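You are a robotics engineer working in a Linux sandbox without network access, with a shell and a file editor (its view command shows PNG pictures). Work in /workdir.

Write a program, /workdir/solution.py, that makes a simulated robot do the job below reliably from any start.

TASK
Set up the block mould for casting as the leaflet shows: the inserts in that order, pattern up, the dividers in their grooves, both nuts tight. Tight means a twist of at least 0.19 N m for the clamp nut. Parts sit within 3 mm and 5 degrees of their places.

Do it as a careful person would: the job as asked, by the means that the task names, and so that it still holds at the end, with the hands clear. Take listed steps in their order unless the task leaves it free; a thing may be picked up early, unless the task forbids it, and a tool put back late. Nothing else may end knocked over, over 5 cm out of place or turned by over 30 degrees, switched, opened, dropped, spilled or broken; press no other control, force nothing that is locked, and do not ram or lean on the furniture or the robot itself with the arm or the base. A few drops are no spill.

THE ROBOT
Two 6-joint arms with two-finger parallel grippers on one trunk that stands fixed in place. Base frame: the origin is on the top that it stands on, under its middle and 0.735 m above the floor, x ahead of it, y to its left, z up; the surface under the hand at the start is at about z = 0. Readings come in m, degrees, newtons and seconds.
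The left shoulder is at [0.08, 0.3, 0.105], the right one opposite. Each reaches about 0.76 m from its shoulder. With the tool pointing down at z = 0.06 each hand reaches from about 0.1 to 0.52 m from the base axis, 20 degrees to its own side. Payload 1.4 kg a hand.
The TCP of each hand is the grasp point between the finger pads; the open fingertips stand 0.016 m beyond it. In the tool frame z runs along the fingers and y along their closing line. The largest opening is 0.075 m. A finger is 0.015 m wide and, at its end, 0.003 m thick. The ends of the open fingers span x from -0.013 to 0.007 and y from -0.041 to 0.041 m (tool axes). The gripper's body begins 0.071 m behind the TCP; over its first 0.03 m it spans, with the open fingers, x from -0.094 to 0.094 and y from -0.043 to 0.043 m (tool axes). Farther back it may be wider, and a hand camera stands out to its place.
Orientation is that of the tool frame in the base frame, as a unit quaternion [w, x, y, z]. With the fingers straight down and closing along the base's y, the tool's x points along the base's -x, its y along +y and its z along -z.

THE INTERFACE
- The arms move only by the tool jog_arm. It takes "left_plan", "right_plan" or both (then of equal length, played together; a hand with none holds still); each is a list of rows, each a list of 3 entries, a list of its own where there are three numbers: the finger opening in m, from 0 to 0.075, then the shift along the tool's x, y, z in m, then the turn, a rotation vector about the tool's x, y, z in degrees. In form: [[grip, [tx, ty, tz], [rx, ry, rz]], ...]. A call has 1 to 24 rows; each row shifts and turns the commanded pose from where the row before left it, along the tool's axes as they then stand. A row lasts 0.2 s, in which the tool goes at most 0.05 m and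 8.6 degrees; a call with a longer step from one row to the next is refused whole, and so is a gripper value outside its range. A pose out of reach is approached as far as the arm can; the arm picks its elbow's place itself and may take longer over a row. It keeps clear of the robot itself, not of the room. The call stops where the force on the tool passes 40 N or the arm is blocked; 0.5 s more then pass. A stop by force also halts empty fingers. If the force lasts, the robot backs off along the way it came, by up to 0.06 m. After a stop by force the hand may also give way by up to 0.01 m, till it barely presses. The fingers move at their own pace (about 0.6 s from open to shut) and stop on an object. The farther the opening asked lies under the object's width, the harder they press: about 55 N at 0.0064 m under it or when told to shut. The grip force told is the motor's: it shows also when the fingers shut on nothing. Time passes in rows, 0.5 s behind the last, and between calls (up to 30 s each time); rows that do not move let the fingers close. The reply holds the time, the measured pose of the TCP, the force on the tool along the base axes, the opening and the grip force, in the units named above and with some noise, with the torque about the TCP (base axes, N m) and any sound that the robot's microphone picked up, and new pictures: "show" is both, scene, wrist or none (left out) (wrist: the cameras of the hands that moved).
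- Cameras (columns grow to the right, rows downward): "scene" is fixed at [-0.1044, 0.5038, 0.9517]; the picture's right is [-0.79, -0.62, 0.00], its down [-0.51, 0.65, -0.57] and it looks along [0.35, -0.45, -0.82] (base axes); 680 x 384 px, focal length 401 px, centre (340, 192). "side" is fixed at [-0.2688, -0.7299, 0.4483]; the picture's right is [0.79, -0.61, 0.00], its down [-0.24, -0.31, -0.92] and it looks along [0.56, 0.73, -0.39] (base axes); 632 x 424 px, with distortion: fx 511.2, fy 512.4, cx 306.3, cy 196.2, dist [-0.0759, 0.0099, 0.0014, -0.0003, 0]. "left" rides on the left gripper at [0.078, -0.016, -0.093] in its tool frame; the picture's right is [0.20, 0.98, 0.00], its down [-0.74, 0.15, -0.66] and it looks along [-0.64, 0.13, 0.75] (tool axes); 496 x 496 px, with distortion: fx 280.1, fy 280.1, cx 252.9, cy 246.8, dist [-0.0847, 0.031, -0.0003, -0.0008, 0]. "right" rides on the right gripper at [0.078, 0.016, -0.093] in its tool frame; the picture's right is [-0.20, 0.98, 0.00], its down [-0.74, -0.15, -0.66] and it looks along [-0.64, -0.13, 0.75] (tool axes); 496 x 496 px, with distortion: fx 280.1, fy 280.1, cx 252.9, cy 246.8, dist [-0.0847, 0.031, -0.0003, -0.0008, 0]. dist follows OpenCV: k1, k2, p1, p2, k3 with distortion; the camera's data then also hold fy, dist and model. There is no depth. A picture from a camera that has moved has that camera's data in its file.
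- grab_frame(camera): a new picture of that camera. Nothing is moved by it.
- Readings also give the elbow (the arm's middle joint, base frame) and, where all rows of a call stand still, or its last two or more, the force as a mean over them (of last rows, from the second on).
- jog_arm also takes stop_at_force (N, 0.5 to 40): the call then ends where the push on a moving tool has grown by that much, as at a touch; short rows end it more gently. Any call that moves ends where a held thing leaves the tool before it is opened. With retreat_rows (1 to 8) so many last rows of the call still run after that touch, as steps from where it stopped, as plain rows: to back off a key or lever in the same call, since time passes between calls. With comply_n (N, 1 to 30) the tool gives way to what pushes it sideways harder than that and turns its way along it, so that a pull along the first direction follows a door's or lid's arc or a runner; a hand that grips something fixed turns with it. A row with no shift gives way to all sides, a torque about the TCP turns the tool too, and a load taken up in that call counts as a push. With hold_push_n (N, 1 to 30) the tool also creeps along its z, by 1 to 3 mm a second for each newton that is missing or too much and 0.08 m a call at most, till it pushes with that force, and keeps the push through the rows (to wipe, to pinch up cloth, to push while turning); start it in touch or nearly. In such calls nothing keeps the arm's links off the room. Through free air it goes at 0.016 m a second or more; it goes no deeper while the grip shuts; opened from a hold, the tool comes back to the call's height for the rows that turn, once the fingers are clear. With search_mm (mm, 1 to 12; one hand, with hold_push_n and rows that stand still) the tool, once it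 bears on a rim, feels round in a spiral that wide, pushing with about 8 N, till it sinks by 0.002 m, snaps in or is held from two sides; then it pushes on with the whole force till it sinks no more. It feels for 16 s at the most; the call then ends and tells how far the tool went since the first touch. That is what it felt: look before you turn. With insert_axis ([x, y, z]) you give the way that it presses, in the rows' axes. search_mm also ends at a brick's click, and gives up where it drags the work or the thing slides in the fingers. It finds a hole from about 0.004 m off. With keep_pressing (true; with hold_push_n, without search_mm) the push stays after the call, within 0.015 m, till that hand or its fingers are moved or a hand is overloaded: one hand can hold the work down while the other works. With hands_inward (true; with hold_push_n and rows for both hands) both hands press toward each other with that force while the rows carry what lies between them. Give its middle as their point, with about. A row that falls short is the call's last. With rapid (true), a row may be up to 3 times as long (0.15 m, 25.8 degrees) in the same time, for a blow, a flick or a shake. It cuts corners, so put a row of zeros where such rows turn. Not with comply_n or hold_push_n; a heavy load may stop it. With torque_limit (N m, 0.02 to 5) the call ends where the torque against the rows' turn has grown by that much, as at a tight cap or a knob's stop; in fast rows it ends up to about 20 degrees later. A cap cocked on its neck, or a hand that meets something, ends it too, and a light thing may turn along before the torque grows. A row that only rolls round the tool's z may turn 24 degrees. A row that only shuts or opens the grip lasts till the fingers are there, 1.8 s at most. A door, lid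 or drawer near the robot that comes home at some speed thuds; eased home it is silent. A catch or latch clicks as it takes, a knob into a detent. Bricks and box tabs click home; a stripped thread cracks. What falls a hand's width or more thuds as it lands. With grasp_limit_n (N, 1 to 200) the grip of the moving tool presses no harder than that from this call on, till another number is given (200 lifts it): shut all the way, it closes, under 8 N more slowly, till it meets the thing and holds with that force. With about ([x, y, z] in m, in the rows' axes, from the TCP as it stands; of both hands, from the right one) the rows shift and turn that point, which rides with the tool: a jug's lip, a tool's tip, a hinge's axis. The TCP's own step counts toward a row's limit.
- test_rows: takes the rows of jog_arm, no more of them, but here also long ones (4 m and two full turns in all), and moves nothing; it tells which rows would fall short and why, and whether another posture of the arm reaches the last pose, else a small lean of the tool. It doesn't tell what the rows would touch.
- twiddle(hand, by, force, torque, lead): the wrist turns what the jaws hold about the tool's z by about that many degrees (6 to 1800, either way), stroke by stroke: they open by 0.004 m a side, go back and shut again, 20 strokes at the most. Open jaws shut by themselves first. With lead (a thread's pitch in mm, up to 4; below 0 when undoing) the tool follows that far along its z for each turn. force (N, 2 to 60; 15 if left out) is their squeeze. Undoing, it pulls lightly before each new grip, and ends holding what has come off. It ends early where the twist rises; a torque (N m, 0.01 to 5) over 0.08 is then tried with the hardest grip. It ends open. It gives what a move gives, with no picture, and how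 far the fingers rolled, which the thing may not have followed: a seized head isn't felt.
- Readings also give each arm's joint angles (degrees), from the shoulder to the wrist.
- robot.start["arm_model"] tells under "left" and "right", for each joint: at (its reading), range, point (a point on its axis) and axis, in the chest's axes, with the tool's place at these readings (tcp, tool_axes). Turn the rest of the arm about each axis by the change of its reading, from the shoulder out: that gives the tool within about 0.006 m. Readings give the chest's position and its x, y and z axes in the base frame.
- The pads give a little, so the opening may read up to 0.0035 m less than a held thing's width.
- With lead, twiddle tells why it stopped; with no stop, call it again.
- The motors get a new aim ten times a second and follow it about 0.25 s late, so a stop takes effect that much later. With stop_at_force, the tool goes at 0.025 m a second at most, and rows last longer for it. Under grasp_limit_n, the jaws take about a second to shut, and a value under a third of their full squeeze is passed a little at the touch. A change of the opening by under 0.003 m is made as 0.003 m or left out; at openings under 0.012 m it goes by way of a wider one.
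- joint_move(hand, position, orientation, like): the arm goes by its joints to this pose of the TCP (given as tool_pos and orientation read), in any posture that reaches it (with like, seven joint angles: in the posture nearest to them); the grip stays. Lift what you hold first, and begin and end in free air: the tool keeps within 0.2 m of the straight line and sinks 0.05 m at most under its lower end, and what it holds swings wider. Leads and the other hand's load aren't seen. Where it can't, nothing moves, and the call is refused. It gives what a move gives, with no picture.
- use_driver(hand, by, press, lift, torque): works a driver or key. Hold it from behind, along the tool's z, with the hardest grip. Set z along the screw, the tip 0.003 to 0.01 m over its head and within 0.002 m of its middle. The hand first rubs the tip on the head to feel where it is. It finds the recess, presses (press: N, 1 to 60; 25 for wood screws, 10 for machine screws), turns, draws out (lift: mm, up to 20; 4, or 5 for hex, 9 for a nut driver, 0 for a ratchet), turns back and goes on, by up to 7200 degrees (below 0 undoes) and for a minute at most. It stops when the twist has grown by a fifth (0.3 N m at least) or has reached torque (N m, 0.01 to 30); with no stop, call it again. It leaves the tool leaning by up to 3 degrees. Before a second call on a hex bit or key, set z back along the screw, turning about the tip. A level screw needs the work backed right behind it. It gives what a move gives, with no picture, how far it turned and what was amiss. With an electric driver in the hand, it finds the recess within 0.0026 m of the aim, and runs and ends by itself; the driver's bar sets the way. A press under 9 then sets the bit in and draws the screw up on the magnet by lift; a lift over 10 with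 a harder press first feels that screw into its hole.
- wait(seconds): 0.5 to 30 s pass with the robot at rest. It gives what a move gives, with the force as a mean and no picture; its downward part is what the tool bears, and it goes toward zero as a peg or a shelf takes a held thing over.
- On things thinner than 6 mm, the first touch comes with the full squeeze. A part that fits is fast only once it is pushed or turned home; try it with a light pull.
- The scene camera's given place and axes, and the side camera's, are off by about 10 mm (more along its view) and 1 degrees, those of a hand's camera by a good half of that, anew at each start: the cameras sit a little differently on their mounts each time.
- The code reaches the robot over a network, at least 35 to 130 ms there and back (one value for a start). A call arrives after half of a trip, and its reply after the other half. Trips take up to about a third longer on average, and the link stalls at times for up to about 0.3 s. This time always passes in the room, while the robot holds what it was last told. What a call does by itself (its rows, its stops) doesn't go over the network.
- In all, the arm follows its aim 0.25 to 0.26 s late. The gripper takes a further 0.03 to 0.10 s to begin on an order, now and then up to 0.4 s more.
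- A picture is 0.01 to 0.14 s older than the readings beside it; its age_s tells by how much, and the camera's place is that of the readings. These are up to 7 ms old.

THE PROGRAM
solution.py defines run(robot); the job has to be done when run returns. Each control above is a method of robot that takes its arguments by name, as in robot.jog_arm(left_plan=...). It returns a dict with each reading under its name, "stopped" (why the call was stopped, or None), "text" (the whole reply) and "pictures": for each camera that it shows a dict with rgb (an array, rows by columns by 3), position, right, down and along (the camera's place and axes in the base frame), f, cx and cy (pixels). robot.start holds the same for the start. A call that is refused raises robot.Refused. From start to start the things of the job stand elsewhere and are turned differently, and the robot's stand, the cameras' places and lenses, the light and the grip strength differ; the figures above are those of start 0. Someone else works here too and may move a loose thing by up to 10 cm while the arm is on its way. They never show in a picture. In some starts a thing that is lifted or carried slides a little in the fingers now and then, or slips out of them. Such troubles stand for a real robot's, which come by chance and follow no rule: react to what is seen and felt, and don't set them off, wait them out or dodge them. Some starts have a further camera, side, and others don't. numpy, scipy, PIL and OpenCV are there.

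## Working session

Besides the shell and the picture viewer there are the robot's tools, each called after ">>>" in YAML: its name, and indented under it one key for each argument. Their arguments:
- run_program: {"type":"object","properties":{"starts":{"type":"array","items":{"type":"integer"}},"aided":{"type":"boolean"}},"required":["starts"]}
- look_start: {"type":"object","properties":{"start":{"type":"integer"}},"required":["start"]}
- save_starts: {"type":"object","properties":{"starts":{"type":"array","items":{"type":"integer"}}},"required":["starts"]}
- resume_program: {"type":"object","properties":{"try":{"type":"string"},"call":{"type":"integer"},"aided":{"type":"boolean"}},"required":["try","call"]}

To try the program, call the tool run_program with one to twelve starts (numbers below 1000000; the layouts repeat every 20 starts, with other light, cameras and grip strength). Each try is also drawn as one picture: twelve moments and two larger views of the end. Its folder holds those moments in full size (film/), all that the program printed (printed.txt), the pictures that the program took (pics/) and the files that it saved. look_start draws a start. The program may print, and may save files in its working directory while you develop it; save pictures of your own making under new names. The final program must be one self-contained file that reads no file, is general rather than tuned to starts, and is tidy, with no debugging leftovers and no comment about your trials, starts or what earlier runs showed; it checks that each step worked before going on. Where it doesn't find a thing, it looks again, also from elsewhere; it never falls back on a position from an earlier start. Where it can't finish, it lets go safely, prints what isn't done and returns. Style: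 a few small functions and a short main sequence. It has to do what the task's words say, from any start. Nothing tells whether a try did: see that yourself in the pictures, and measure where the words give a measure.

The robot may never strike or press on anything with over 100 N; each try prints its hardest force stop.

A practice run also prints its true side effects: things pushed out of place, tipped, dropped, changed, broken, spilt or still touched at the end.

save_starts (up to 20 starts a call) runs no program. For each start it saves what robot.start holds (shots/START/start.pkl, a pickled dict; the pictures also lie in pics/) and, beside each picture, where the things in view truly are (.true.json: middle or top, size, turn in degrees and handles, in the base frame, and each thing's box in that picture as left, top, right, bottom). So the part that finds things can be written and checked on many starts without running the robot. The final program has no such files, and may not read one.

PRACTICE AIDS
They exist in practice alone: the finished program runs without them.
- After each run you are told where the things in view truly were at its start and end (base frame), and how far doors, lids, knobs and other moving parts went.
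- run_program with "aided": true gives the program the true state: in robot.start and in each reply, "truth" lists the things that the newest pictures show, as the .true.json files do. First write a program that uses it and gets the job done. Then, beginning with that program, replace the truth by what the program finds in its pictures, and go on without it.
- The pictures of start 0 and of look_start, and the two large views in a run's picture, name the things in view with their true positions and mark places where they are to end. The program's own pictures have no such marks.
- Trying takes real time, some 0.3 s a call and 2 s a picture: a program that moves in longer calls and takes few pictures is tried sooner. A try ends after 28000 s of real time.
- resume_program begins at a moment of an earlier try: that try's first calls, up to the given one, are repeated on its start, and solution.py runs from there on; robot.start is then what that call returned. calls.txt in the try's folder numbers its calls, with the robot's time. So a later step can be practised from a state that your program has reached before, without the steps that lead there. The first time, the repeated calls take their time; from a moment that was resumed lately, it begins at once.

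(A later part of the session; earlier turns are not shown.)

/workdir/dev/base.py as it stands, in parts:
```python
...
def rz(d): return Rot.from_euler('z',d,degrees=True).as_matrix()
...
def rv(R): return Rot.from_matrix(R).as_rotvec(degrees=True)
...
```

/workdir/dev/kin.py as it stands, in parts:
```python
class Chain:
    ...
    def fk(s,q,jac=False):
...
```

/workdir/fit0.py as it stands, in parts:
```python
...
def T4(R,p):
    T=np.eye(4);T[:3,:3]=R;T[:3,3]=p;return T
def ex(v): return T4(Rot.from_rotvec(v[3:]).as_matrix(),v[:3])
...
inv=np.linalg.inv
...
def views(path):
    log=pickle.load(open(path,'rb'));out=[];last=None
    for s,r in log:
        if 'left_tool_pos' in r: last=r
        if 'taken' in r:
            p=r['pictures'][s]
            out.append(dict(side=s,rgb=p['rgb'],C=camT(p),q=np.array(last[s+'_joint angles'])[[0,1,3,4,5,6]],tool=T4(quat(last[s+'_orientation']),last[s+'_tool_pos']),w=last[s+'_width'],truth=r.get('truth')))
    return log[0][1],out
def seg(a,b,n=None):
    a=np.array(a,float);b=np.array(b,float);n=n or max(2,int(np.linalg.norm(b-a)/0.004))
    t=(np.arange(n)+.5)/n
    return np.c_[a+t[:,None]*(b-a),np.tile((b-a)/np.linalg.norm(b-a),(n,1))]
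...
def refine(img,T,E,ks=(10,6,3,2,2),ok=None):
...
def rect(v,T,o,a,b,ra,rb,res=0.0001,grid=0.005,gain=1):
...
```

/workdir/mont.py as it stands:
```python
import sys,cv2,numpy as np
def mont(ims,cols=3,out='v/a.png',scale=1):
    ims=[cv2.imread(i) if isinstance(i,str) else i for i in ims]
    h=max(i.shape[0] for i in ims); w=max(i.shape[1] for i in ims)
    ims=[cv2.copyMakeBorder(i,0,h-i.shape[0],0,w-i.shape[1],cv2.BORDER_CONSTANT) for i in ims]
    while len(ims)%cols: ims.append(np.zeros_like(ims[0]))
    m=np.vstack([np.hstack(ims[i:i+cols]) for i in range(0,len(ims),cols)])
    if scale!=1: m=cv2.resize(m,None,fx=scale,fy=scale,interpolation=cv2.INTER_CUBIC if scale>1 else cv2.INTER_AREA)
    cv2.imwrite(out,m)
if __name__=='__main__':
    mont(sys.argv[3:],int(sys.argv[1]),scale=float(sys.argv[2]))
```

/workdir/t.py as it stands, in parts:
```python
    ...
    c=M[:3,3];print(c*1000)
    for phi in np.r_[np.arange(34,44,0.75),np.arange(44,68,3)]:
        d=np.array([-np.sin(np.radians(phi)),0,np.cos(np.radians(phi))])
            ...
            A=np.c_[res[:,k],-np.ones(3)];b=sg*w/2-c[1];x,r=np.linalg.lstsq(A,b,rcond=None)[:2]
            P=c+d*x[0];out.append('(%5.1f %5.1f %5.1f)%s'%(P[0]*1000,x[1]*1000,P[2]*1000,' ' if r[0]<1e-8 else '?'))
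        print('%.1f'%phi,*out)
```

```bash
cd /workdir; sed -i "s/' ' if r\[0\]<1e-8/' ' if len(r) and r[0]<1e-8/; s/np.arange(34,44,0.75),np.arange(44,68,3)/np.arange(35,44,0.75),np.arange(44,66,3)/" t.py; python3 t.py
```

```text
[ 77.62535729 -16.53793762 -92.57083417]
35.0 (  1.1  -6.0  16.7)? (  3.9  -9.5  12.8)  (  1.1  -6.0  16.7)? (  4.6  -2.7  11.7) 
35.8 ( -0.7  -5.9  16.3)  (  3.6 -10.1  10.2)? ( -1.2  -5.8  16.9)? (  4.0  -1.8   9.7) 
36.5 (3795.3 -85.3 -5116.7)? (345.2  20.6 -454.1)? (-43.0   5.3  70.5)? (-19.9   4.4  39.3)?
37.2 (11426.9 -466.5 -15017.6)? (830.9   6.8 -1083.1)? (-53.8   7.3  80.3)? ( 19.3 -14.7 -15.9)?
38.0 ( 25.9   4.5 -26.3)? ( 37.5   3.3 -41.3)? (-57.6   7.6  80.6)? ( 38.3 -23.3 -42.2)?
38.8 (-123.0   3.7 157.4)? (377.1  28.7 -465.7)? (-56.7   6.8  74.8)? (  8.8  -8.7  -6.8)?
39.5 (-13.0  -6.8  17.4)? (  3.8 -12.5  -3.0)  (-50.2   5.5  62.5)? ( 23.4 -15.6 -26.7)?
40.2 (-16.0  -7.1  18.1)? (  4.0 -12.8  -5.6)  (-67.7   8.8  79.1)? ( 80.0 -42.7 -95.4)?
41.0 (-12.3  -5.9  10.9)  (  4.2 -13.1  -8.1)? (-11.3  -6.3   9.8)  (  3.9   1.3  -7.8) 
41.8 (-13.2  -5.9   9.1)? (  4.1 -13.6 -10.2)  (-13.2  -6.0   9.1)  (  4.4   1.6 -10.6) 
42.5 (-14.5  -5.9   7.9)  (  4.0 -14.4 -12.2)? (-14.5  -5.9   7.9)  (  5.3   1.7 -13.6) 
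43.2 (-16.3  -6.1   7.3)  (  4.3 -15.2 -14.6)  (-15.8  -6.0   6.7)? (  4.6   3.0 -14.9) 
44.0 (-16.6  -5.9   5.0)  (  4.2 -16.0 -16.5)  (-16.1  -6.2   4.4)? (  5.1   3.5 -17.5)?
47.0 (-22.1  -6.2   0.4)  (  4.1 -19.3 -24.0)? (-22.1  -5.7   0.4)? (  4.6   7.0 -24.5) 
50.0 (4492.7 -456.5 -3797.3)? (149.5   3.2 -152.9)? (-25.7  -5.8  -5.9)? (  4.4  10.0 -31.1)?
53.0 (728.7 -95.6 -583.2)? (423.4 -42.8 -353.1)? (5069.1 -985.3 -3853.9)? (-1161.9 226.5 841.5)?
56.0 (-36.0  -7.1 -15.9)? (  4.5 -27.1 -43.3)  (-36.0  -4.8 -15.9)          -          
59.0 (-309.5 -16.1 140.1)? (145.7  20.9 -133.5)? (-455.3  80.7 227.6)? (132.1 -63.2 -125.3)?
62.0 (317.5  -1.2 -220.1)? (373.3   2.9 -249.8)? (-46.8  -3.9 -26.4)?         -          
65.0 (592.1 -56.6 -332.5)?         -           (-50.8  -3.9 -32.7)?         -          
[ 77.71343069  15.44040494 -93.31549329]
35.0 ( 75.2  39.9 -89.7)? (781.1 340.1 -1097.9)? (1263.1 246.7 -1786.2)? (3662.6 671.7 -5213.0)?
35.8 (-10877.0 -2328.3 15123.7)? (-7210.8 -2230.0 10031.1)  (-10833.1 -2088.7 15062.8)? (3729.3 246.7 -5165.7)?
36.5 ( 10.4  27.3  -2.3)? (-1518.7 -315.6 2064.2)? (1307.0 246.7 -1754.6)? (752.4 -11.1 -1005.2)?
37.2 ( -6.2  -0.7  17.0)  (  6.8  -4.9  -0.1)  (-702.9 -111.9 933.2)? (577.9 -10.4 -751.0)?
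38.0 ( -6.7  -0.4  14.7)  (  6.6  -5.5  -2.3)  ( 17.0  -6.5 -15.6)? ( 30.6  -3.5 -33.0)?
38.8 ( -7.6  -0.2  13.0)  (  6.7  -5.8  -4.9)  ( -8.1  -0.6  13.6)? (  4.0   5.7  -1.5) 
39.5 ( -9.5  -0.5  12.5)  (  6.5  -6.4  -7.0)? ( -9.5  -0.6  12.5)  (  3.6   6.3  -3.4) 
40.2 (-10.4  -0.5  10.7)  (  7.0  -6.5  -9.8)  (-10.4  -0.7  10.7)  (  3.8   6.6  -6.0)?
41.0 (-12.2  -0.7  10.1)  (  6.2  -7.6 -11.1)  (-11.7  -0.7   9.6)? (  4.0   7.0  -8.5) 
41.8 (-13.6  -0.9   9.0)? (  6.7  -8.0 -13.8)  (-54.3  -1.6  54.6)? ( 10.5   0.3 -18.0)?
42.5 (-13.4  -0.2   6.1)? (  7.2  -8.6 -16.3)? (-61.0  -1.9  58.0)? ( 22.4  -1.1 -32.9)?
43.2 (-16.2  -1.0   6.5)  (  7.1  -9.6 -18.2)  (-17.3  -0.6   7.6)  (  3.4   9.2 -14.3) 
44.0 (-16.0  -0.3   3.7)  (  9.4  -9.6 -22.6)? (-48.6  -0.9  37.5)? (  2.2   4.2 -15.1)?
47.0 (-20.9  -0.7  -1.3)  (  6.7 -13.7 -27.1)? (-20.9  -0.7  -1.3)? (  3.5  13.2 -24.1) 
50.0 (-26.2  -1.3  -6.2)          -           (-26.7  -0.4  -5.7)  (  3.3  16.0 -30.9)?
53.0 (-2428.0 -555.7 1794.9)? (126.3  60.2 -129.9)? (-31.8  -0.1 -10.8)  (  2.5  18.9 -36.7)?
56.0 (-510.6 -88.2 303.5)? (124.5  60.7 -124.9)? (5259.2 815.4 -3588.3)? (159.6 -17.5 -148.6)?
59.0 (-40.4  -2.7 -22.3)?         -           (3791.6 435.3 -2324.8)? (143.3 -15.0 -132.7)?
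62.0 (-45.3  -3.0 -27.9)?         -           (-46.0   0.5 -27.5)  (  3.5  24.7 -53.9) 
65.0 (-4787.2 -895.4 2175.2)? (-5586.7 -1184.6 2548.0)? (-786.8 -12.7 309.8)? (146.0 -17.1 -125.1)?
```

```bash
cd /workdir; cat > t.py <<'E'
exec(open('fit0.py').read())
np.set_printoptions(suppress=True,linewidth=200)
st,V=views('runs/007_start0/log.pkl')
st4,V4=views('runs/004_start0/log.pkl')
cal={'left':([1.68,-1.13,1.57,-2.1,1.66,2.43],[4.4e-3,-.2e-3,-2.1e-3,*np.radians([-.1,.46,.15])]),'right':([.82,-.24,1.49,-.44,2.24,3.76],[1.1e-3,-.2e-3,-1.9e-3,*np.radians([-.33,-.27,-.2])])}
def cam(v):
    C=Chain(st,v['side']);f=lambda q:T4(*C.fk(q)[::-1]);o,m=cal[v['side']]
    return f(v['q']+o)@inv(f(v['q']))@v['C']@ex(np.array(m))
def rectE(a,b): return np.vstack([seg([a,-b,0],[a,b,0],30),seg([-a,-b,0],[-a,b,0],30),seg([-a,b,0],[a,b,0],15),seg([-a,-b,0],[a,-b,0],15)])
ims=[];g=1.7
def ok(uv): return uv[:,1]<200+0*uv[:,0]
def fitrect(v,c,yaw,a,b,tilt=np.eye(3),ks=(9,6,4,3,2,2),okf=None):
    T=inv(cam(v))@T4(tilt@rz(yaw),c);img=np.log(v['rgb'].astype(np.float32)+8)
    T,e=refine(img,T,rectE(a,b),ks,okf);W=cam(v)@T;print(round(e,2),W[:3,3].round(4),rv(W[:3,:3]).round(1));return T
v=V4[24];T=fitrect(v,[.341,.423,.049],5,.011,.113);ims.append(rect(v,T,[0,0,0],[0,1,0],[1,0,0],(-.118,.118),(-.018,.018),res=.000125,gain=g))
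v=V4[26];T=fitrect(v,[.341,.423,.049],5,.011,.113);ims.append(rect(v,T,[0,0,0],[0,1,0],[1,0,0],(-.118,.118),(-.018,.018),res=.000125,gain=g))
v=V4[31];T=fitrect(v,[.38,-.29,.025],-1,.012,.113);ims.append(rect(v,T,[0,0,0],[0,1,0],[1,0,0],(-.118,.118),(-.018,.018),res=.000125,gain=g))
v=V[17];T=fitrect(v,[.341,.423,.049],5,.011,.113,okf=ok);ims.append(rect(v,T,[0,0,0],[0,1,0],[1,0,0],(-.118,.118),(-.018,.018),res=.000125,gain=g))
mont(ims,1)
gm=lambda im:(255*(im[::-1,::-1,::-1]/255.)**0.6).astype(np.uint8)
mont([gm(V[i]['rgb'])[150:] for i in (14,15,17,18,19,20,21,22)],4,'v/b.png')
E
python3 t.py
```

```text
0.14 [0.348  0.4245 0.0404] [-0.4 -1.6  3.4]
0.08 [0.3429 0.4202 0.0479] [0.3 1.3 4.2]
0.07 [ 0.3748 -0.2873  0.0238] [-1.6  3.4 -1.1]
0.11 [0.334  0.4238 0.067 ] [7.1 5.4 7.5]
```

View /workdir/v/a.png

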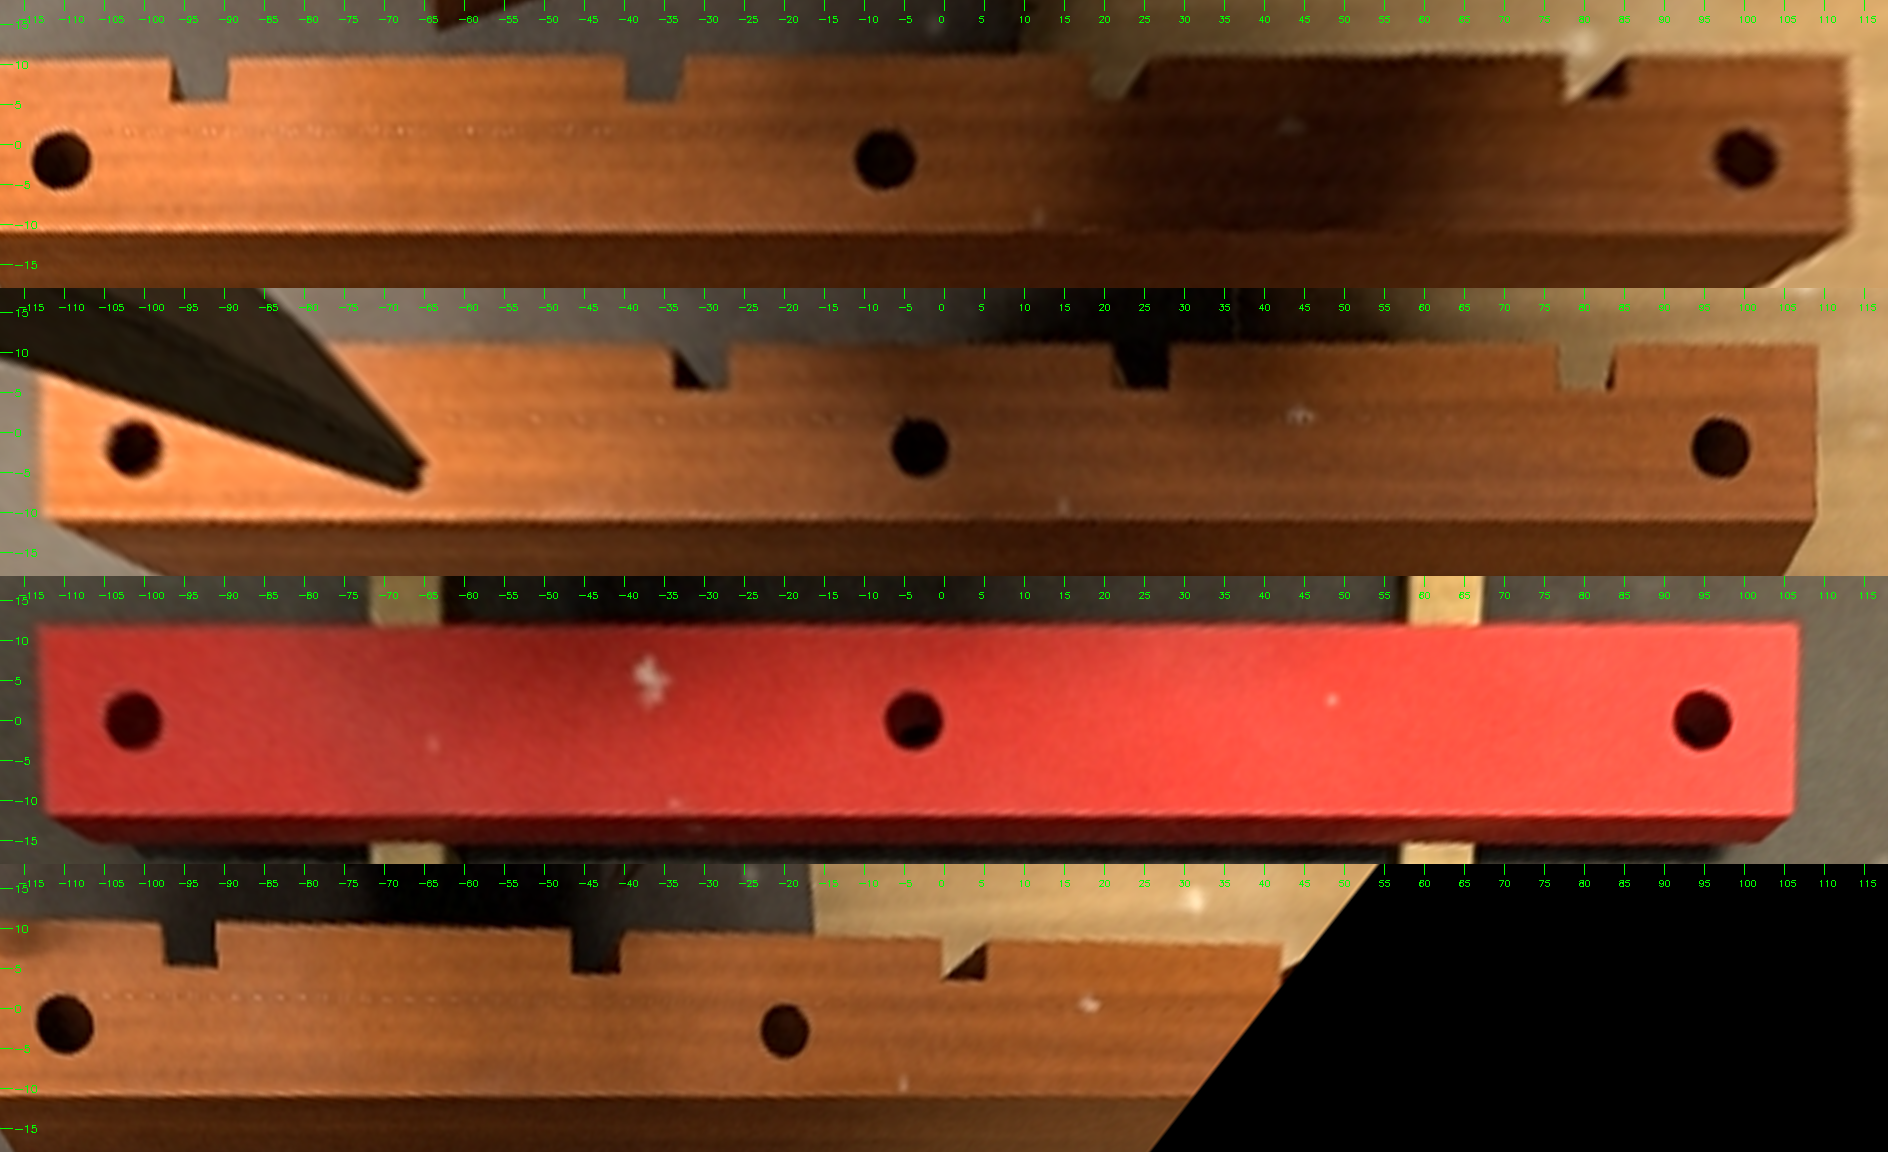

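View /workdir/v/b.png

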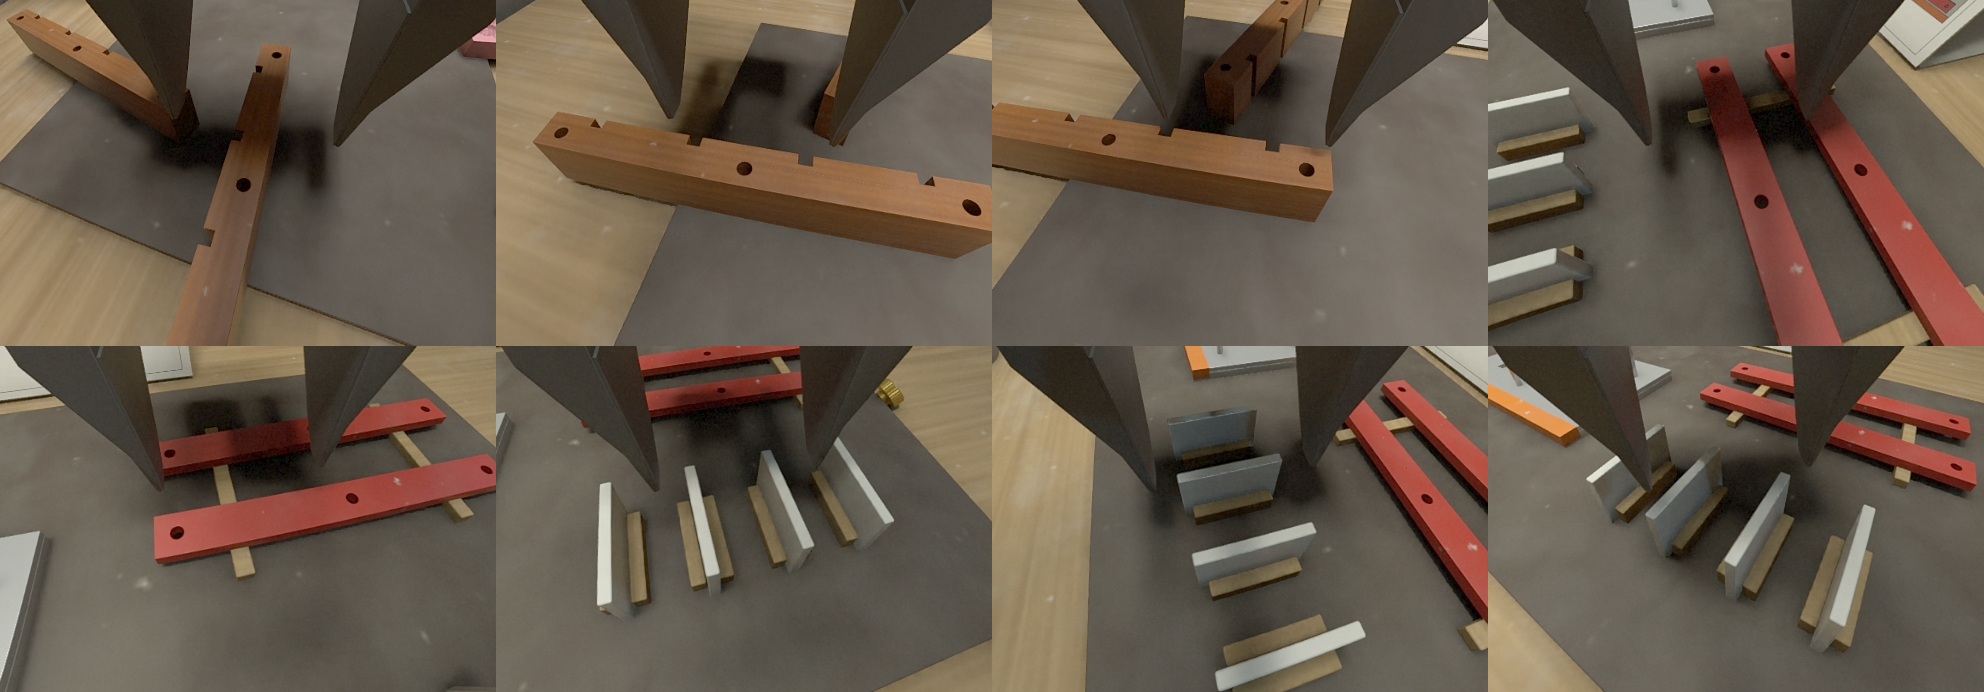

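```bash
cd /workdir; mkdir -p src; cat > src/a_core.py <<'E'
"""Sets up the block mould: inserts, rails, dividers, clamp bars, nuts.

The hand cameras measure every part by matching the edges of its model to the picture.
Lengths are in metres, angles in degrees, poses are 4 x 4 matrices in the base frame.
"""
import itertools

import cv2
import numpy as np
from numpy.linalg import inv, norm
from scipy import ndimage
from scipy.optimize import least_squares
from scipy.spatial import ConvexHull, cKDTree
from scipy.spatial.transform import Rotation

MM = 0.001
UP = np.array([0.0, 0.0, 1.0])


class Trouble(Exception):
    """A step did not work out."""


# ---------------------------------------------------------------- poses

def shift(x=0.0, y=0.0, z=0.0):
    x, y, z = np.broadcast_arrays(x, y, z)
    pose = np.tile(np.eye(4), x.shape + (1, 1))
    pose[..., :3, 3] = np.stack([x, y, z], -1)
    return pose


def turn(axis, degrees):
    angle = np.radians(degrees)
    i, j = {"x": (1, 2), "y": (2, 0), "z": (0, 1)}[axis]
    pose = np.tile(np.eye(4), np.shape(angle) + (1, 1))
    pose[..., i, i] = pose[..., j, j] = np.cos(angle)
    pose[..., j, i], pose[..., i, j] = np.sin(angle), -np.sin(angle)
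    return pose


def from_step(step):
    """The pose for a shift and a rotation vector."""
    pose = shift(*step[:3])
    pose[:3, :3] = Rotation.from_rotvec(step[3:], degrees=True).as_matrix()
    return pose


def to_step(pose):
    return np.r_[pose[:3, 3], Rotation.from_matrix(pose[:3, :3]).as_rotvec(degrees=True)]


def carry(pose, points):
    return points @ np.swapaxes(pose[..., :3, :3], -1, -2) + pose[..., None, :3, 3]


def place_of(pose):
    return shift(*pose[:3, 3])


def tilt_of(pose):
    return np.degrees(np.arccos(np.clip(pose[..., 2, 2], -1, 1)))


def hand_down(yaw, pitch):
    """Fingers down, the camera behind them as seen along yaw, the tips swung ahead by pitch."""
    return turn("z", yaw) @ turn("y", 180.0 - np.asarray(pitch))


def spread(x, y, z, about_x, about_y, about_z):
    """Standard deviations of a pose, given in millimetres and degrees."""
    return np.array([x * MM, y * MM, z * MM, about_x, about_y, about_z])
E
cat > src/c_kin.py <<'E'


# ---------------------------------------------------------------- the arm's geometry

SHOULDER_OUT, SHOULDER_UP = 0.02, 0.105
UPPER_ARM, FOREARM, FOREARM_BEND, WRIST_LINK = 0.264, 0.25225, 13.76, 0.074
WRIST_TO_TOOL = shift(0.044, 0.0, 0.1663)


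def link_poses(joints, foot):
    """Shoulder, elbow, wrist and tool for joint angles (swing, three bends, lean, roll)."""
    swing, lift, bend, pitch, lean, roll = np.moveaxis(joints, -1, 0)
    shoulder = shift(*foot, SHOULDER_UP) @ turn("z", swing) @ shift(SHOULDER_OUT) @ turn("y", lift)
    elbow = shoulder @ shift(z=UPPER_ARM) @ turn("y", bend - FOREARM_BEND)
    wrist = elbow @ shift(z=FOREARM) @ turn("y", pitch + FOREARM_BEND) @ shift(z=WRIST_LINK)
    return shoulder, elbow, wrist, wrist @ turn("x", lean) @ turn("z", roll) @ WRIST_TO_TOOL


def joints_for(tool, foot):
    """The joint angles for tool poses; NaN where the arm is too short."""
    wrist = tool @ inv(WRIST_TO_TOOL)
    x, y, z = np.moveaxis(wrist[..., :3, 3] - [*foot, SHOULDER_UP], -1, 0)
    swing = np.degrees(np.arctan2(y, x))
    axes = turn("z", -swing) @ wrist
    total = np.arctan2(axes[..., 0, 2], axes[..., 2, 2]) % (2 * np.pi)
    out = np.hypot(x, y) - SHOULDER_OUT - WRIST_LINK * np.sin(total)
    z = z - WRIST_LINK * np.cos(total)
    with np.errstate(invalid="ignore"):
        knee = np.arccos((out ** 2 + z ** 2 - UPPER_ARM ** 2 - FOREARM ** 2) / (2 * UPPER_ARM * FOREARM))
    lift = np.arctan2(out, z) - np.arctan2(FOREARM * np.sin(knee), UPPER_ARM + FOREARM * np.cos(knee))
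    bend = knee + np.radians(FOREARM_BEND)
    lean = -np.arcsin(np.clip(axes[..., 1, 2], -1, 1))
    roll = np.arctan2(axes[..., 1, 0], axes[..., 1, 1])
    return np.degrees(np.stack([np.radians(swing), lift, bend, total - lift - bend, lean, roll], -1))
E
cat > t.py <<'E'
import pickle
exec(open('src/a_core.py').read());exec(open('src/c_kin.py').read())
np.set_printoptions(suppress=True,linewidth=200,precision=3)
D=[]
for f in ('004','007','003'):
  for s,r in pickle.load(open(f'runs/{f}_start0/log.pkl','rb')):
    if 'left_tool_pos' in r:
        sg=1 if s=='left' else -1
        q=(np.array(r[s+'_joint angles'])[[0,1,3,4,5,6]]-[0,0,0,0,90,0])*[-sg,1,1,1,-sg,-sg]
        w=r[s+'_orientation'];T=shift(*r[s+'_tool_pos']);T[:3,:3]=Rotation.from_quat([*w[1:],w[0]]).as_matrix()
        D.append((sg,q,T))
for sg in (1,-1):
    d=[x for x in D if x[0]==sg]
    e=np.array([to_step(inv(T)@link_poses(q,(0.06,0.3*sg))[3]) for _,q,T in d])*[1e3,1e3,1e3,1,1,1];print(len(d),e.mean(0),e.std(0))
    e=np.array([joints_for(T,(0.06,0.3*sg))-q for _,q,T in d]);print(np.nanmean(e,0),np.nanstd(e,0))
E
python3 t.py
```

```text
99 [ 0.043 -0.023  0.149 -0.002  0.009  0.001] [0.197 0.204 0.229 0.056 0.063 0.062]
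[ 0.007 -0.018 -0.01   0.017  0.004  0.005] [0.041 0.084 0.165 0.106 0.057 0.055]
44 [-0.053  0.033  0.049 -0.003 -0.012  0.   ] [0.227 0.212 0.227 0.052 0.059 0.064]
[-0.002  0.007 -0.018  0.03   0.012 -0.003] [0.051 0.05  0.062 0.054 0.057 0.078]
```

```bash
cd /workdir; ls; ls src dev runs; cat src/a_core.py src/c_kin.py
```

```text
Ts.pkl
dev
fit0.py
geo.py
mont.py
pics
runs
shots
solution.py
src
start0
t.py
truth.py
v
dev:
base.py
e1.py
e2.py
e3.py
e4.py
kin.py

runs:
002_start3
003_start0
004_start0
005_start0
005_start21
006_start0
007_start0

src:
a_core.py
c_kin.py
"""Sets up the block mould: inserts, rails, dividers, clamp bars, nuts.

The hand cameras measure every part by matching the edges of its model to the picture.
Lengths are in metres, angles in degrees, poses are 4 x 4 matrices in the base frame.
"""
import itertools

import cv2
import numpy as np
from numpy.linalg import inv, norm
from scipy import ndimage
from scipy.optimize import least_squares
from scipy.spatial import ConvexHull, cKDTree
from scipy.spatial.transform import Rotation

MM = 0.001
UP = np.array([0.0, 0.0, 1.0])


class Trouble(Exception):
    """A step did not work out."""


# ---------------------------------------------------------------- poses

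def shift(x=0.0, y=0.0, z=0.0):
    x, y, z = np.broadcast_arrays(x, y, z)
    pose = np.tile(np.eye(4), x.shape + (1, 1))
    pose[..., :3, 3] = np.stack([x, y, z], -1)
    return pose


def turn(axis, degrees):
    angle = np.radians(degrees)
    i, j = {"x": (1, 2), "y": (2, 0), "z": (0, 1)}[axis]
    pose = np.tile(np.eye(4), np.shape(angle) + (1, 1))
    pose[..., i, i] = pose[..., j, j] = np.cos(angle)
    pose[..., j, i], pose[..., i, j] = np.sin(angle), -np.sin(angle)
    return pose


def from_step(step):
    """The pose for a shift and a rotation vector."""
    pose = shift(*step[:3])
    pose[:3, :3] = Rotation.from_rotvec(step[3:], degrees=True).as_matrix()
    return pose


def to_step(pose):
    return np.r_[pose[:3, 3], Rotation.from_matrix(pose[:3, :3]).as_rotvec(degrees=True)]


def carry(pose, points):
    return points @ np.swapaxes(pose[..., :3, :3], -1, -2) + pose[..., None, :3, 3]


def place_of(pose):
    return shift(*pose[:3, 3])


def tilt_of(pose):
    return np.degrees(np.arccos(np.clip(pose[..., 2, 2], -1, 1)))


def hand_down(yaw, pitch):
    """Fingers down, the camera behind them as seen along yaw, the tips swung ahead by pitch."""
    return turn("z", yaw) @ turn("y", 180.0 - np.asarray(pitch))


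def spread(x, y, z, about_x, about_y, about_z):
    """Standard deviations of a pose, given in millimetres and degrees."""
    return np.array([x * MM, y * MM, z * MM, about_x, about_y, about_z])


# ---------------------------------------------------------------- the arm's geometry

SHOULDER_OUT, SHOULDER_UP = 0.02, 0.105
UPPER_ARM, FOREARM, FOREARM_BEND, WRIST_LINK = 0.264, 0.25225, 13.76, 0.074
WRIST_TO_TOOL = shift(0.044, 0.0, 0.1663)


def link_poses(joints, foot):
    """Shoulder, elbow, wrist and tool for joint angles (swing, three bends, lean, roll)."""
    swing, lift, bend, pitch, lean, roll = np.moveaxis(joints, -1, 0)
    shoulder = shift(*foot, SHOULDER_UP) @ turn("z", swing) @ shift(SHOULDER_OUT) @ turn("y", lift)
    elbow = shoulder @ shift(z=UPPER_ARM) @ turn("y", bend - FOREARM_BEND)
    wrist = elbow @ shift(z=FOREARM) @ turn("y", pitch + FOREARM_BEND) @ shift(z=WRIST_LINK)
    return shoulder, elbow, wrist, wrist @ turn("x", lean) @ turn("z", roll) @ WRIST_TO_TOOL


def joints_for(tool, foot):
    """The joint angles for tool poses; NaN where the arm is too short."""
    wrist = tool @ inv(WRIST_TO_TOOL)
    x, y, z = np.moveaxis(wrist[..., :3, 3] - [*foot, SHOULDER_UP], -1, 0)
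    swing = np.degrees(np.arctan2(y, x))
    axes = turn("z", -swing) @ wrist
    total = np.arctan2(axes[..., 0, 2], axes[..., 2, 2]) % (2 * np.pi)
    out = np.hypot(x, y) - SHOULDER_OUT - WRIST_LINK * np.sin(total)
    z = z - WRIST_LINK * np.cos(total)
    with np.errstate(invalid="ignore"):
        knee = np.arccos((out ** 2 + z ** 2 - UPPER_ARM ** 2 - FOREARM ** 2) / (2 * UPPER_ARM * FOREARM))
    lift = np.arctan2(out, z) - np.arctan2(FOREARM * np.sin(knee), UPPER_ARM + FOREARM * np.cos(knee))
    bend = knee + np.radians(FOREARM_BEND)
    lean = -np.arcsin(np.clip(axes[..., 1, 2], -1, 1))
    roll = np.arctan2(axes[..., 1, 0], axes[..., 1, 1])
    return np.degrees(np.stack([np.radians(swing), lift, bend, total - lift - bend, lean, roll], -1))
```

```bash
cd /workdir; cat fit0.py; cat dev/base.py dev/kin.py; cat truth.py mont.py geo.py
```

```text
exec(open('dev/base.py').read());exec(open('dev/kin.py').read())
from scipy.optimize import least_squares
from scipy import ndimage as ni
from mont import mont
K=np.array([[280.1,0,252.9],[0,280.1,246.8],[0,0,1]]);D=np.array([-0.0847,0.031,-0.0003,-0.0008,0])
def T4(R,p):
    T=np.eye(4);T[:3,:3]=R;T[:3,3]=p;return T
def ex(v): return T4(Rot.from_rotvec(v[3:]).as_matrix(),v[:3])
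def lg(T): return np.r_[T[:3,3],Rot.from_matrix(T[:3,:3]).as_rotvec()]
inv=np.linalg.inv
def ap(T,X): return X@T[:3,:3].T+T[:3,3]
def pj(X):
    x=X[...,0]/X[...,2];y=X[...,1]/X[...,2];r2=x*x+y*y;f=1+D[0]*r2+D[1]*r2*r2
    return np.stack([(x*f+2*D[2]*x*y+D[3]*(r2+2*x*x))*280.1+252.9,(y*f+D[2]*(r2+2*y*y)+2*D[3]*x*y)*280.1+246.8],-1)
def camT(p): return T4(Rot.from_matrix(np.array([p['right'],p['down'],p['along']]).T).as_matrix(),p['position'])
def views(path):
    log=pickle.load(open(path,'rb'));out=[];last=None
    for s,r in log:
        if 'left_tool_pos' in r: last=r
        if 'taken' in r:
            p=r['pictures'][s]
            out.append(dict(side=s,rgb=p['rgb'],C=camT(p),q=np.array(last[s+'_joint angles'])[[0,1,3,4,5,6]],tool=T4(quat(last[s+'_orientation']),last[s+'_tool_pos']),w=last[s+'_width'],truth=r.get('truth')))
    return log[0][1],out
def seg(a,b,n=None):
    a=np.array(a,float);b=np.array(b,float);n=n or max(2,int(np.linalg.norm(b-a)/0.004))
    t=(np.arange(n)+.5)/n
    return np.c_[a+t[:,None]*(b-a),np.tile((b-a)/np.linalg.norm(b-a),(n,1))]
def measure(img,uv,nr,k):
    s=np.arange(-k,k+.01,.5);tg=nr[:,::-1]*[1,-1]
    pr=0
    for o in (-1.5,0,1.5):
        xy=(uv+o*tg)[:,None]+s[None,:,None]*nr[:,None]
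        pr=pr+cv2.remap(img,xy.astype(np.float32),None,cv2.INTER_CUBIC,borderMode=cv2.BORDER_REPLICATE)/3
    g=np.linalg.norm(ni.gaussian_filter1d(pr,1.5,axis=1,order=1),axis=2)
    i=g[:,1:-1].argmax(1)+1;n=np.arange(len(i));a,b,c=g[n,i-1],g[n,i],g[n,i+1]
    return s[i]+.5*np.clip(.5*(a-c)/(a-2*b+c-1e-9),-1,1),b
def normals(T,E):
    X=ap(T,E[:,:3]);uv=pj(X);t=pj(ap(T,E[:,:3]+1e-4*E[:,3:6]))-uv;t/=np.linalg.norm(t,axis=1)[:,None]
    return uv,t[:,::-1]*[1,-1]
def refine(img,T,E,ks=(10,6,3,2,2),ok=None):
    for k in ks:
        uv,nr=normals(T,E);m=(uv>4).all(1)&(uv<492).all(1)
        if ok is not None: m&=ok(uv)
        uv,nr,P=uv[m],nr[m],E[m,:3]
        d,g=measure(img,uv,nr,k);tar=uv+d[:,None]*nr
        f=lambda v:((pj(ap(T@ex(v),P))-tar)*nr).sum(1)
        r=least_squares(f,np.zeros(6),loss='cauchy',f_scale=k/8,x_scale=0.01);T=T@ex(r.x)
    return T,np.median(np.abs(r.fun))
def rect(v,T,o,a,b,ra,rb,res=0.0001,grid=0.005,gain=1):
    u,w=np.meshgrid(np.arange(*ra,res),np.arange(rb[1],rb[0],-res))
    G=np.array(o)+u[...,None]*np.array(a)+w[...,None]*np.array(b)
    im=cv2.remap(v['rgb'][...,::-1].astype(np.float32)*gain,pj(ap(T,G)).astype(np.float32),None,cv2.INTER_CUBIC).clip(0,255).astype(np.uint8)
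    if grid:
        for z in np.arange(np.ceil(rb[0]/grid)*grid,rb[1],grid):
            r=int(round((rb[1]-z)/res));cv2.line(im,(0,r),(12,r),(0,255,0),1);cv2.putText(im,str(round(z*1000)),(14,r+4),0,.35,(0,255,0))
        for z in np.arange(np.ceil(ra[0]/grid)*grid,ra[1],grid):
            r=int(round((z-ra[0])/res));cv2.line(im,(r,0),(r,10),(0,255,0),1);cv2.putText(im,str(round(z*1000)),(r-6,22),0,.3,(0,255,0))
    return im
import pickle, time
import numpy as np, cv2
from scipy.spatial.transform import Rotation as Rot
DOWN=np.diag([-1.,1,-1])
def quat(q): return Rot.from_quat([q[1],q[2],q[3],q[0]]).as_matrix()
def rz(d): return Rot.from_euler('z',d,degrees=True).as_matrix()
def ry(d): return Rot.from_euler('y',d,degrees=True).as_matrix()
def rx(d): return Rot.from_euler('x',d,degrees=True).as_matrix()
def rv(R): return Rot.from_matrix(R).as_rotvec(degrees=True)
LOG=[]
class Arm:
    def __init__(s,robot,side):
        s.robot=robot; s.side=side; s.take(robot.start); s.grip=0.075
    def take(s,r):
        s.r=r; s.p=np.array(r[s.side+'_tool_pos']); s.R=quat(r[s.side+'_orientation'])
        LOG.append((s.side,r))
    def rows(s,p,R,grip,step=0.04,ang=8):
        d=np.asarray(p)-s.p; w=rv(s.R.T@R)
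        n=int(max(1,np.ceil(np.linalg.norm(d)/step),np.ceil(np.linalg.norm(w)/ang)))
        out=[];Rc=s.R
        for i in range(n):
            out.append([grip,list(map(float,Rc.T@d/n)),list(map(float,w/n))])
            Rc=Rc@Rot.from_rotvec(w/n,degrees=True).as_matrix()
        return out
    def jog(s,rows,**kw):
        for i in range(0,len(rows),24):
            r=s.robot.jog_arm(**{s.side+'_plan':rows[i:i+24]},**kw); s.take(r)
        return r
    def go(s,p,R,grip=None,step=0.04,**kw):
        if grip is not None: s.grip=grip
        r=s.jog(s.rows(p,R,s.grip,step),**kw)
        print(s.side,'go',np.round(p,3),'err',np.round((s.p-p)*1000,1),np.round(rv(s.R@R.T),2),r['stopped'],'F',r[s.side+'_contact_force'],'t',r['time_s'])
        return r
    def pic(s):
        r=s.robot.grab_frame(camera=s.side); LOG.append((s.side,r)); return r
def dump(): pickle.dump(LOG,open('log.pkl','wb'))
class Chain:
    def __init__(s,start,side):
        m=start['arm_model'][side]; k=[0,1,3,4,5,6]
        s.at=np.array(m['at'])[k]; s.lim=np.array(m['range'])[k]
        c=np.array(start['chest position'])
        s.pt=np.array(m['point'])[k]+c; s.ax=np.array(m['axis'])[k]; s.ax/=np.linalg.norm(s.ax,axis=1)[:,None]
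        s.tcp=np.array(m['tcp'])+c; s.R0=Rot.from_matrix(np.array(m['tool_axes']).T).as_matrix()
    def fk(s,q,jac=False):
        Rs=Rot.from_rotvec(s.ax*np.radians(q-s.at)[:,None]).as_matrix()
        R=np.eye(3);t=np.zeros(3);A=[];P=[]
        for i in range(6):
            A.append(R@s.ax[i]);P.append(R@s.pt[i]+t)
            t=R@(s.pt[i]-Rs[i]@s.pt[i])+t;R=R@Rs[i]
        p=R@s.tcp+t;R=R@s.R0
        if jac:
            A=np.array(A);return p,R,np.vstack([np.cross(A,p-np.array(P)).T,A.T])
        return p,R
    def ik(s,p,R,q=None):
        if q is None:
            q=s.at.copy(); 
            az=np.degrees(np.arctan2(p[1]-s.pt[0,1],p[0]-s.pt[0,0])); q[0]=az*s.ax[0,2]
            p0,R0=s.fk(q); x=R0.T@R[:,0]
            q[5]+=np.degrees(np.arctan2(x[1],x[0]))*np.sign(s.ax[5]@s.R0[:,2])
        q=q.copy()
        for i in range(40):
            a,B,J=s.fk(q,True)
            e=np.r_[p-a,0.2*Rot.from_matrix(R@B.T).as_rotvec()];J[3:]*=0.2
            if np.linalg.norm(e)<1e-4: return q,min((q-s.lim[:,0]).min(),(s.lim[:,1]-q).min())
            d=np.degrees(np.linalg.solve(J.T@J+1e-5*np.eye(6),J.T@e))
            q+=d*min(1,25/np.abs(d).max()); q[2]=max(q[2],0.5)
        return q,-99
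import json,glob
def things(s):
    out={}
    best=[]
    for f in glob.glob(f'shots/{s}/pics/*.true.json'):
        t=json.load(open(f))['things']
        for x in t:
            k=(x['name'],tuple(x['centre']))
            out[k]=x
    return sorted(out.values(),key=lambda x:x['name'])
if __name__=='__main__':
    for s in range(20):
        print('---',s)
        for x in things(s):
            if x['name']=='divider' : print('  div',x['centre'],x['yaw'],end='')
        print()
        for x in things(s):
            if x['name']!='divider': print('  ',x['name'],x['centre'],x['size'] if s==0 else '',x['yaw'],x['tilt'])
import sys,cv2,numpy as np
def mont(ims,cols=3,out='v/a.png',scale=1):
    ims=[cv2.imread(i) if isinstance(i,str) else i for i in ims]
    h=max(i.shape[0] for i in ims); w=max(i.shape[1] for i in ims)
    ims=[cv2.copyMakeBorder(i,0,h-i.shape[0],0,w-i.shape[1],cv2.BORDER_CONSTANT) for i in ims]
    while len(ims)%cols: ims.append(np.zeros_like(ims[0]))
    m=np.vstack([np.hstack(ims[i:i+cols]) for i in range(0,len(ims),cols)])
    if scale!=1: m=cv2.resize(m,None,fx=scale,fy=scale,interpolation=cv2.INTER_CUBIC if scale>1 else cv2.INTER_AREA)
    cv2.imwrite(out,m)
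if __name__=='__main__':
    mont(sys.argv[3:],int(sys.argv[1]),scale=float(sys.argv[2]))
import numpy as np,cv2
def proj(p,X):
    X=np.atleast_2d(X)-p['position']
    c=np.stack([X@p['right'],X@p['down'],X@p['along']],1)
    x=c[:,:2]/c[:,2:]
    if 'dist' in p:
        k1,k2,p1,p2,k3=p['dist']; r2=(x**2).sum(1)
        f=1+k1*r2+k2*r2**2+k3*r2**3
        x=np.stack([x[:,0]*f+2*p1*x[:,0]*x[:,1]+p2*(r2+2*x[:,0]**2),x[:,1]*f+p1*(r2+2*x[:,1]**2)+2*p2*x[:,0]*x[:,1]],1)
    return x*[p['f'],p.get('fy',p['f'])]+[p['cx'],p['cy']]
```

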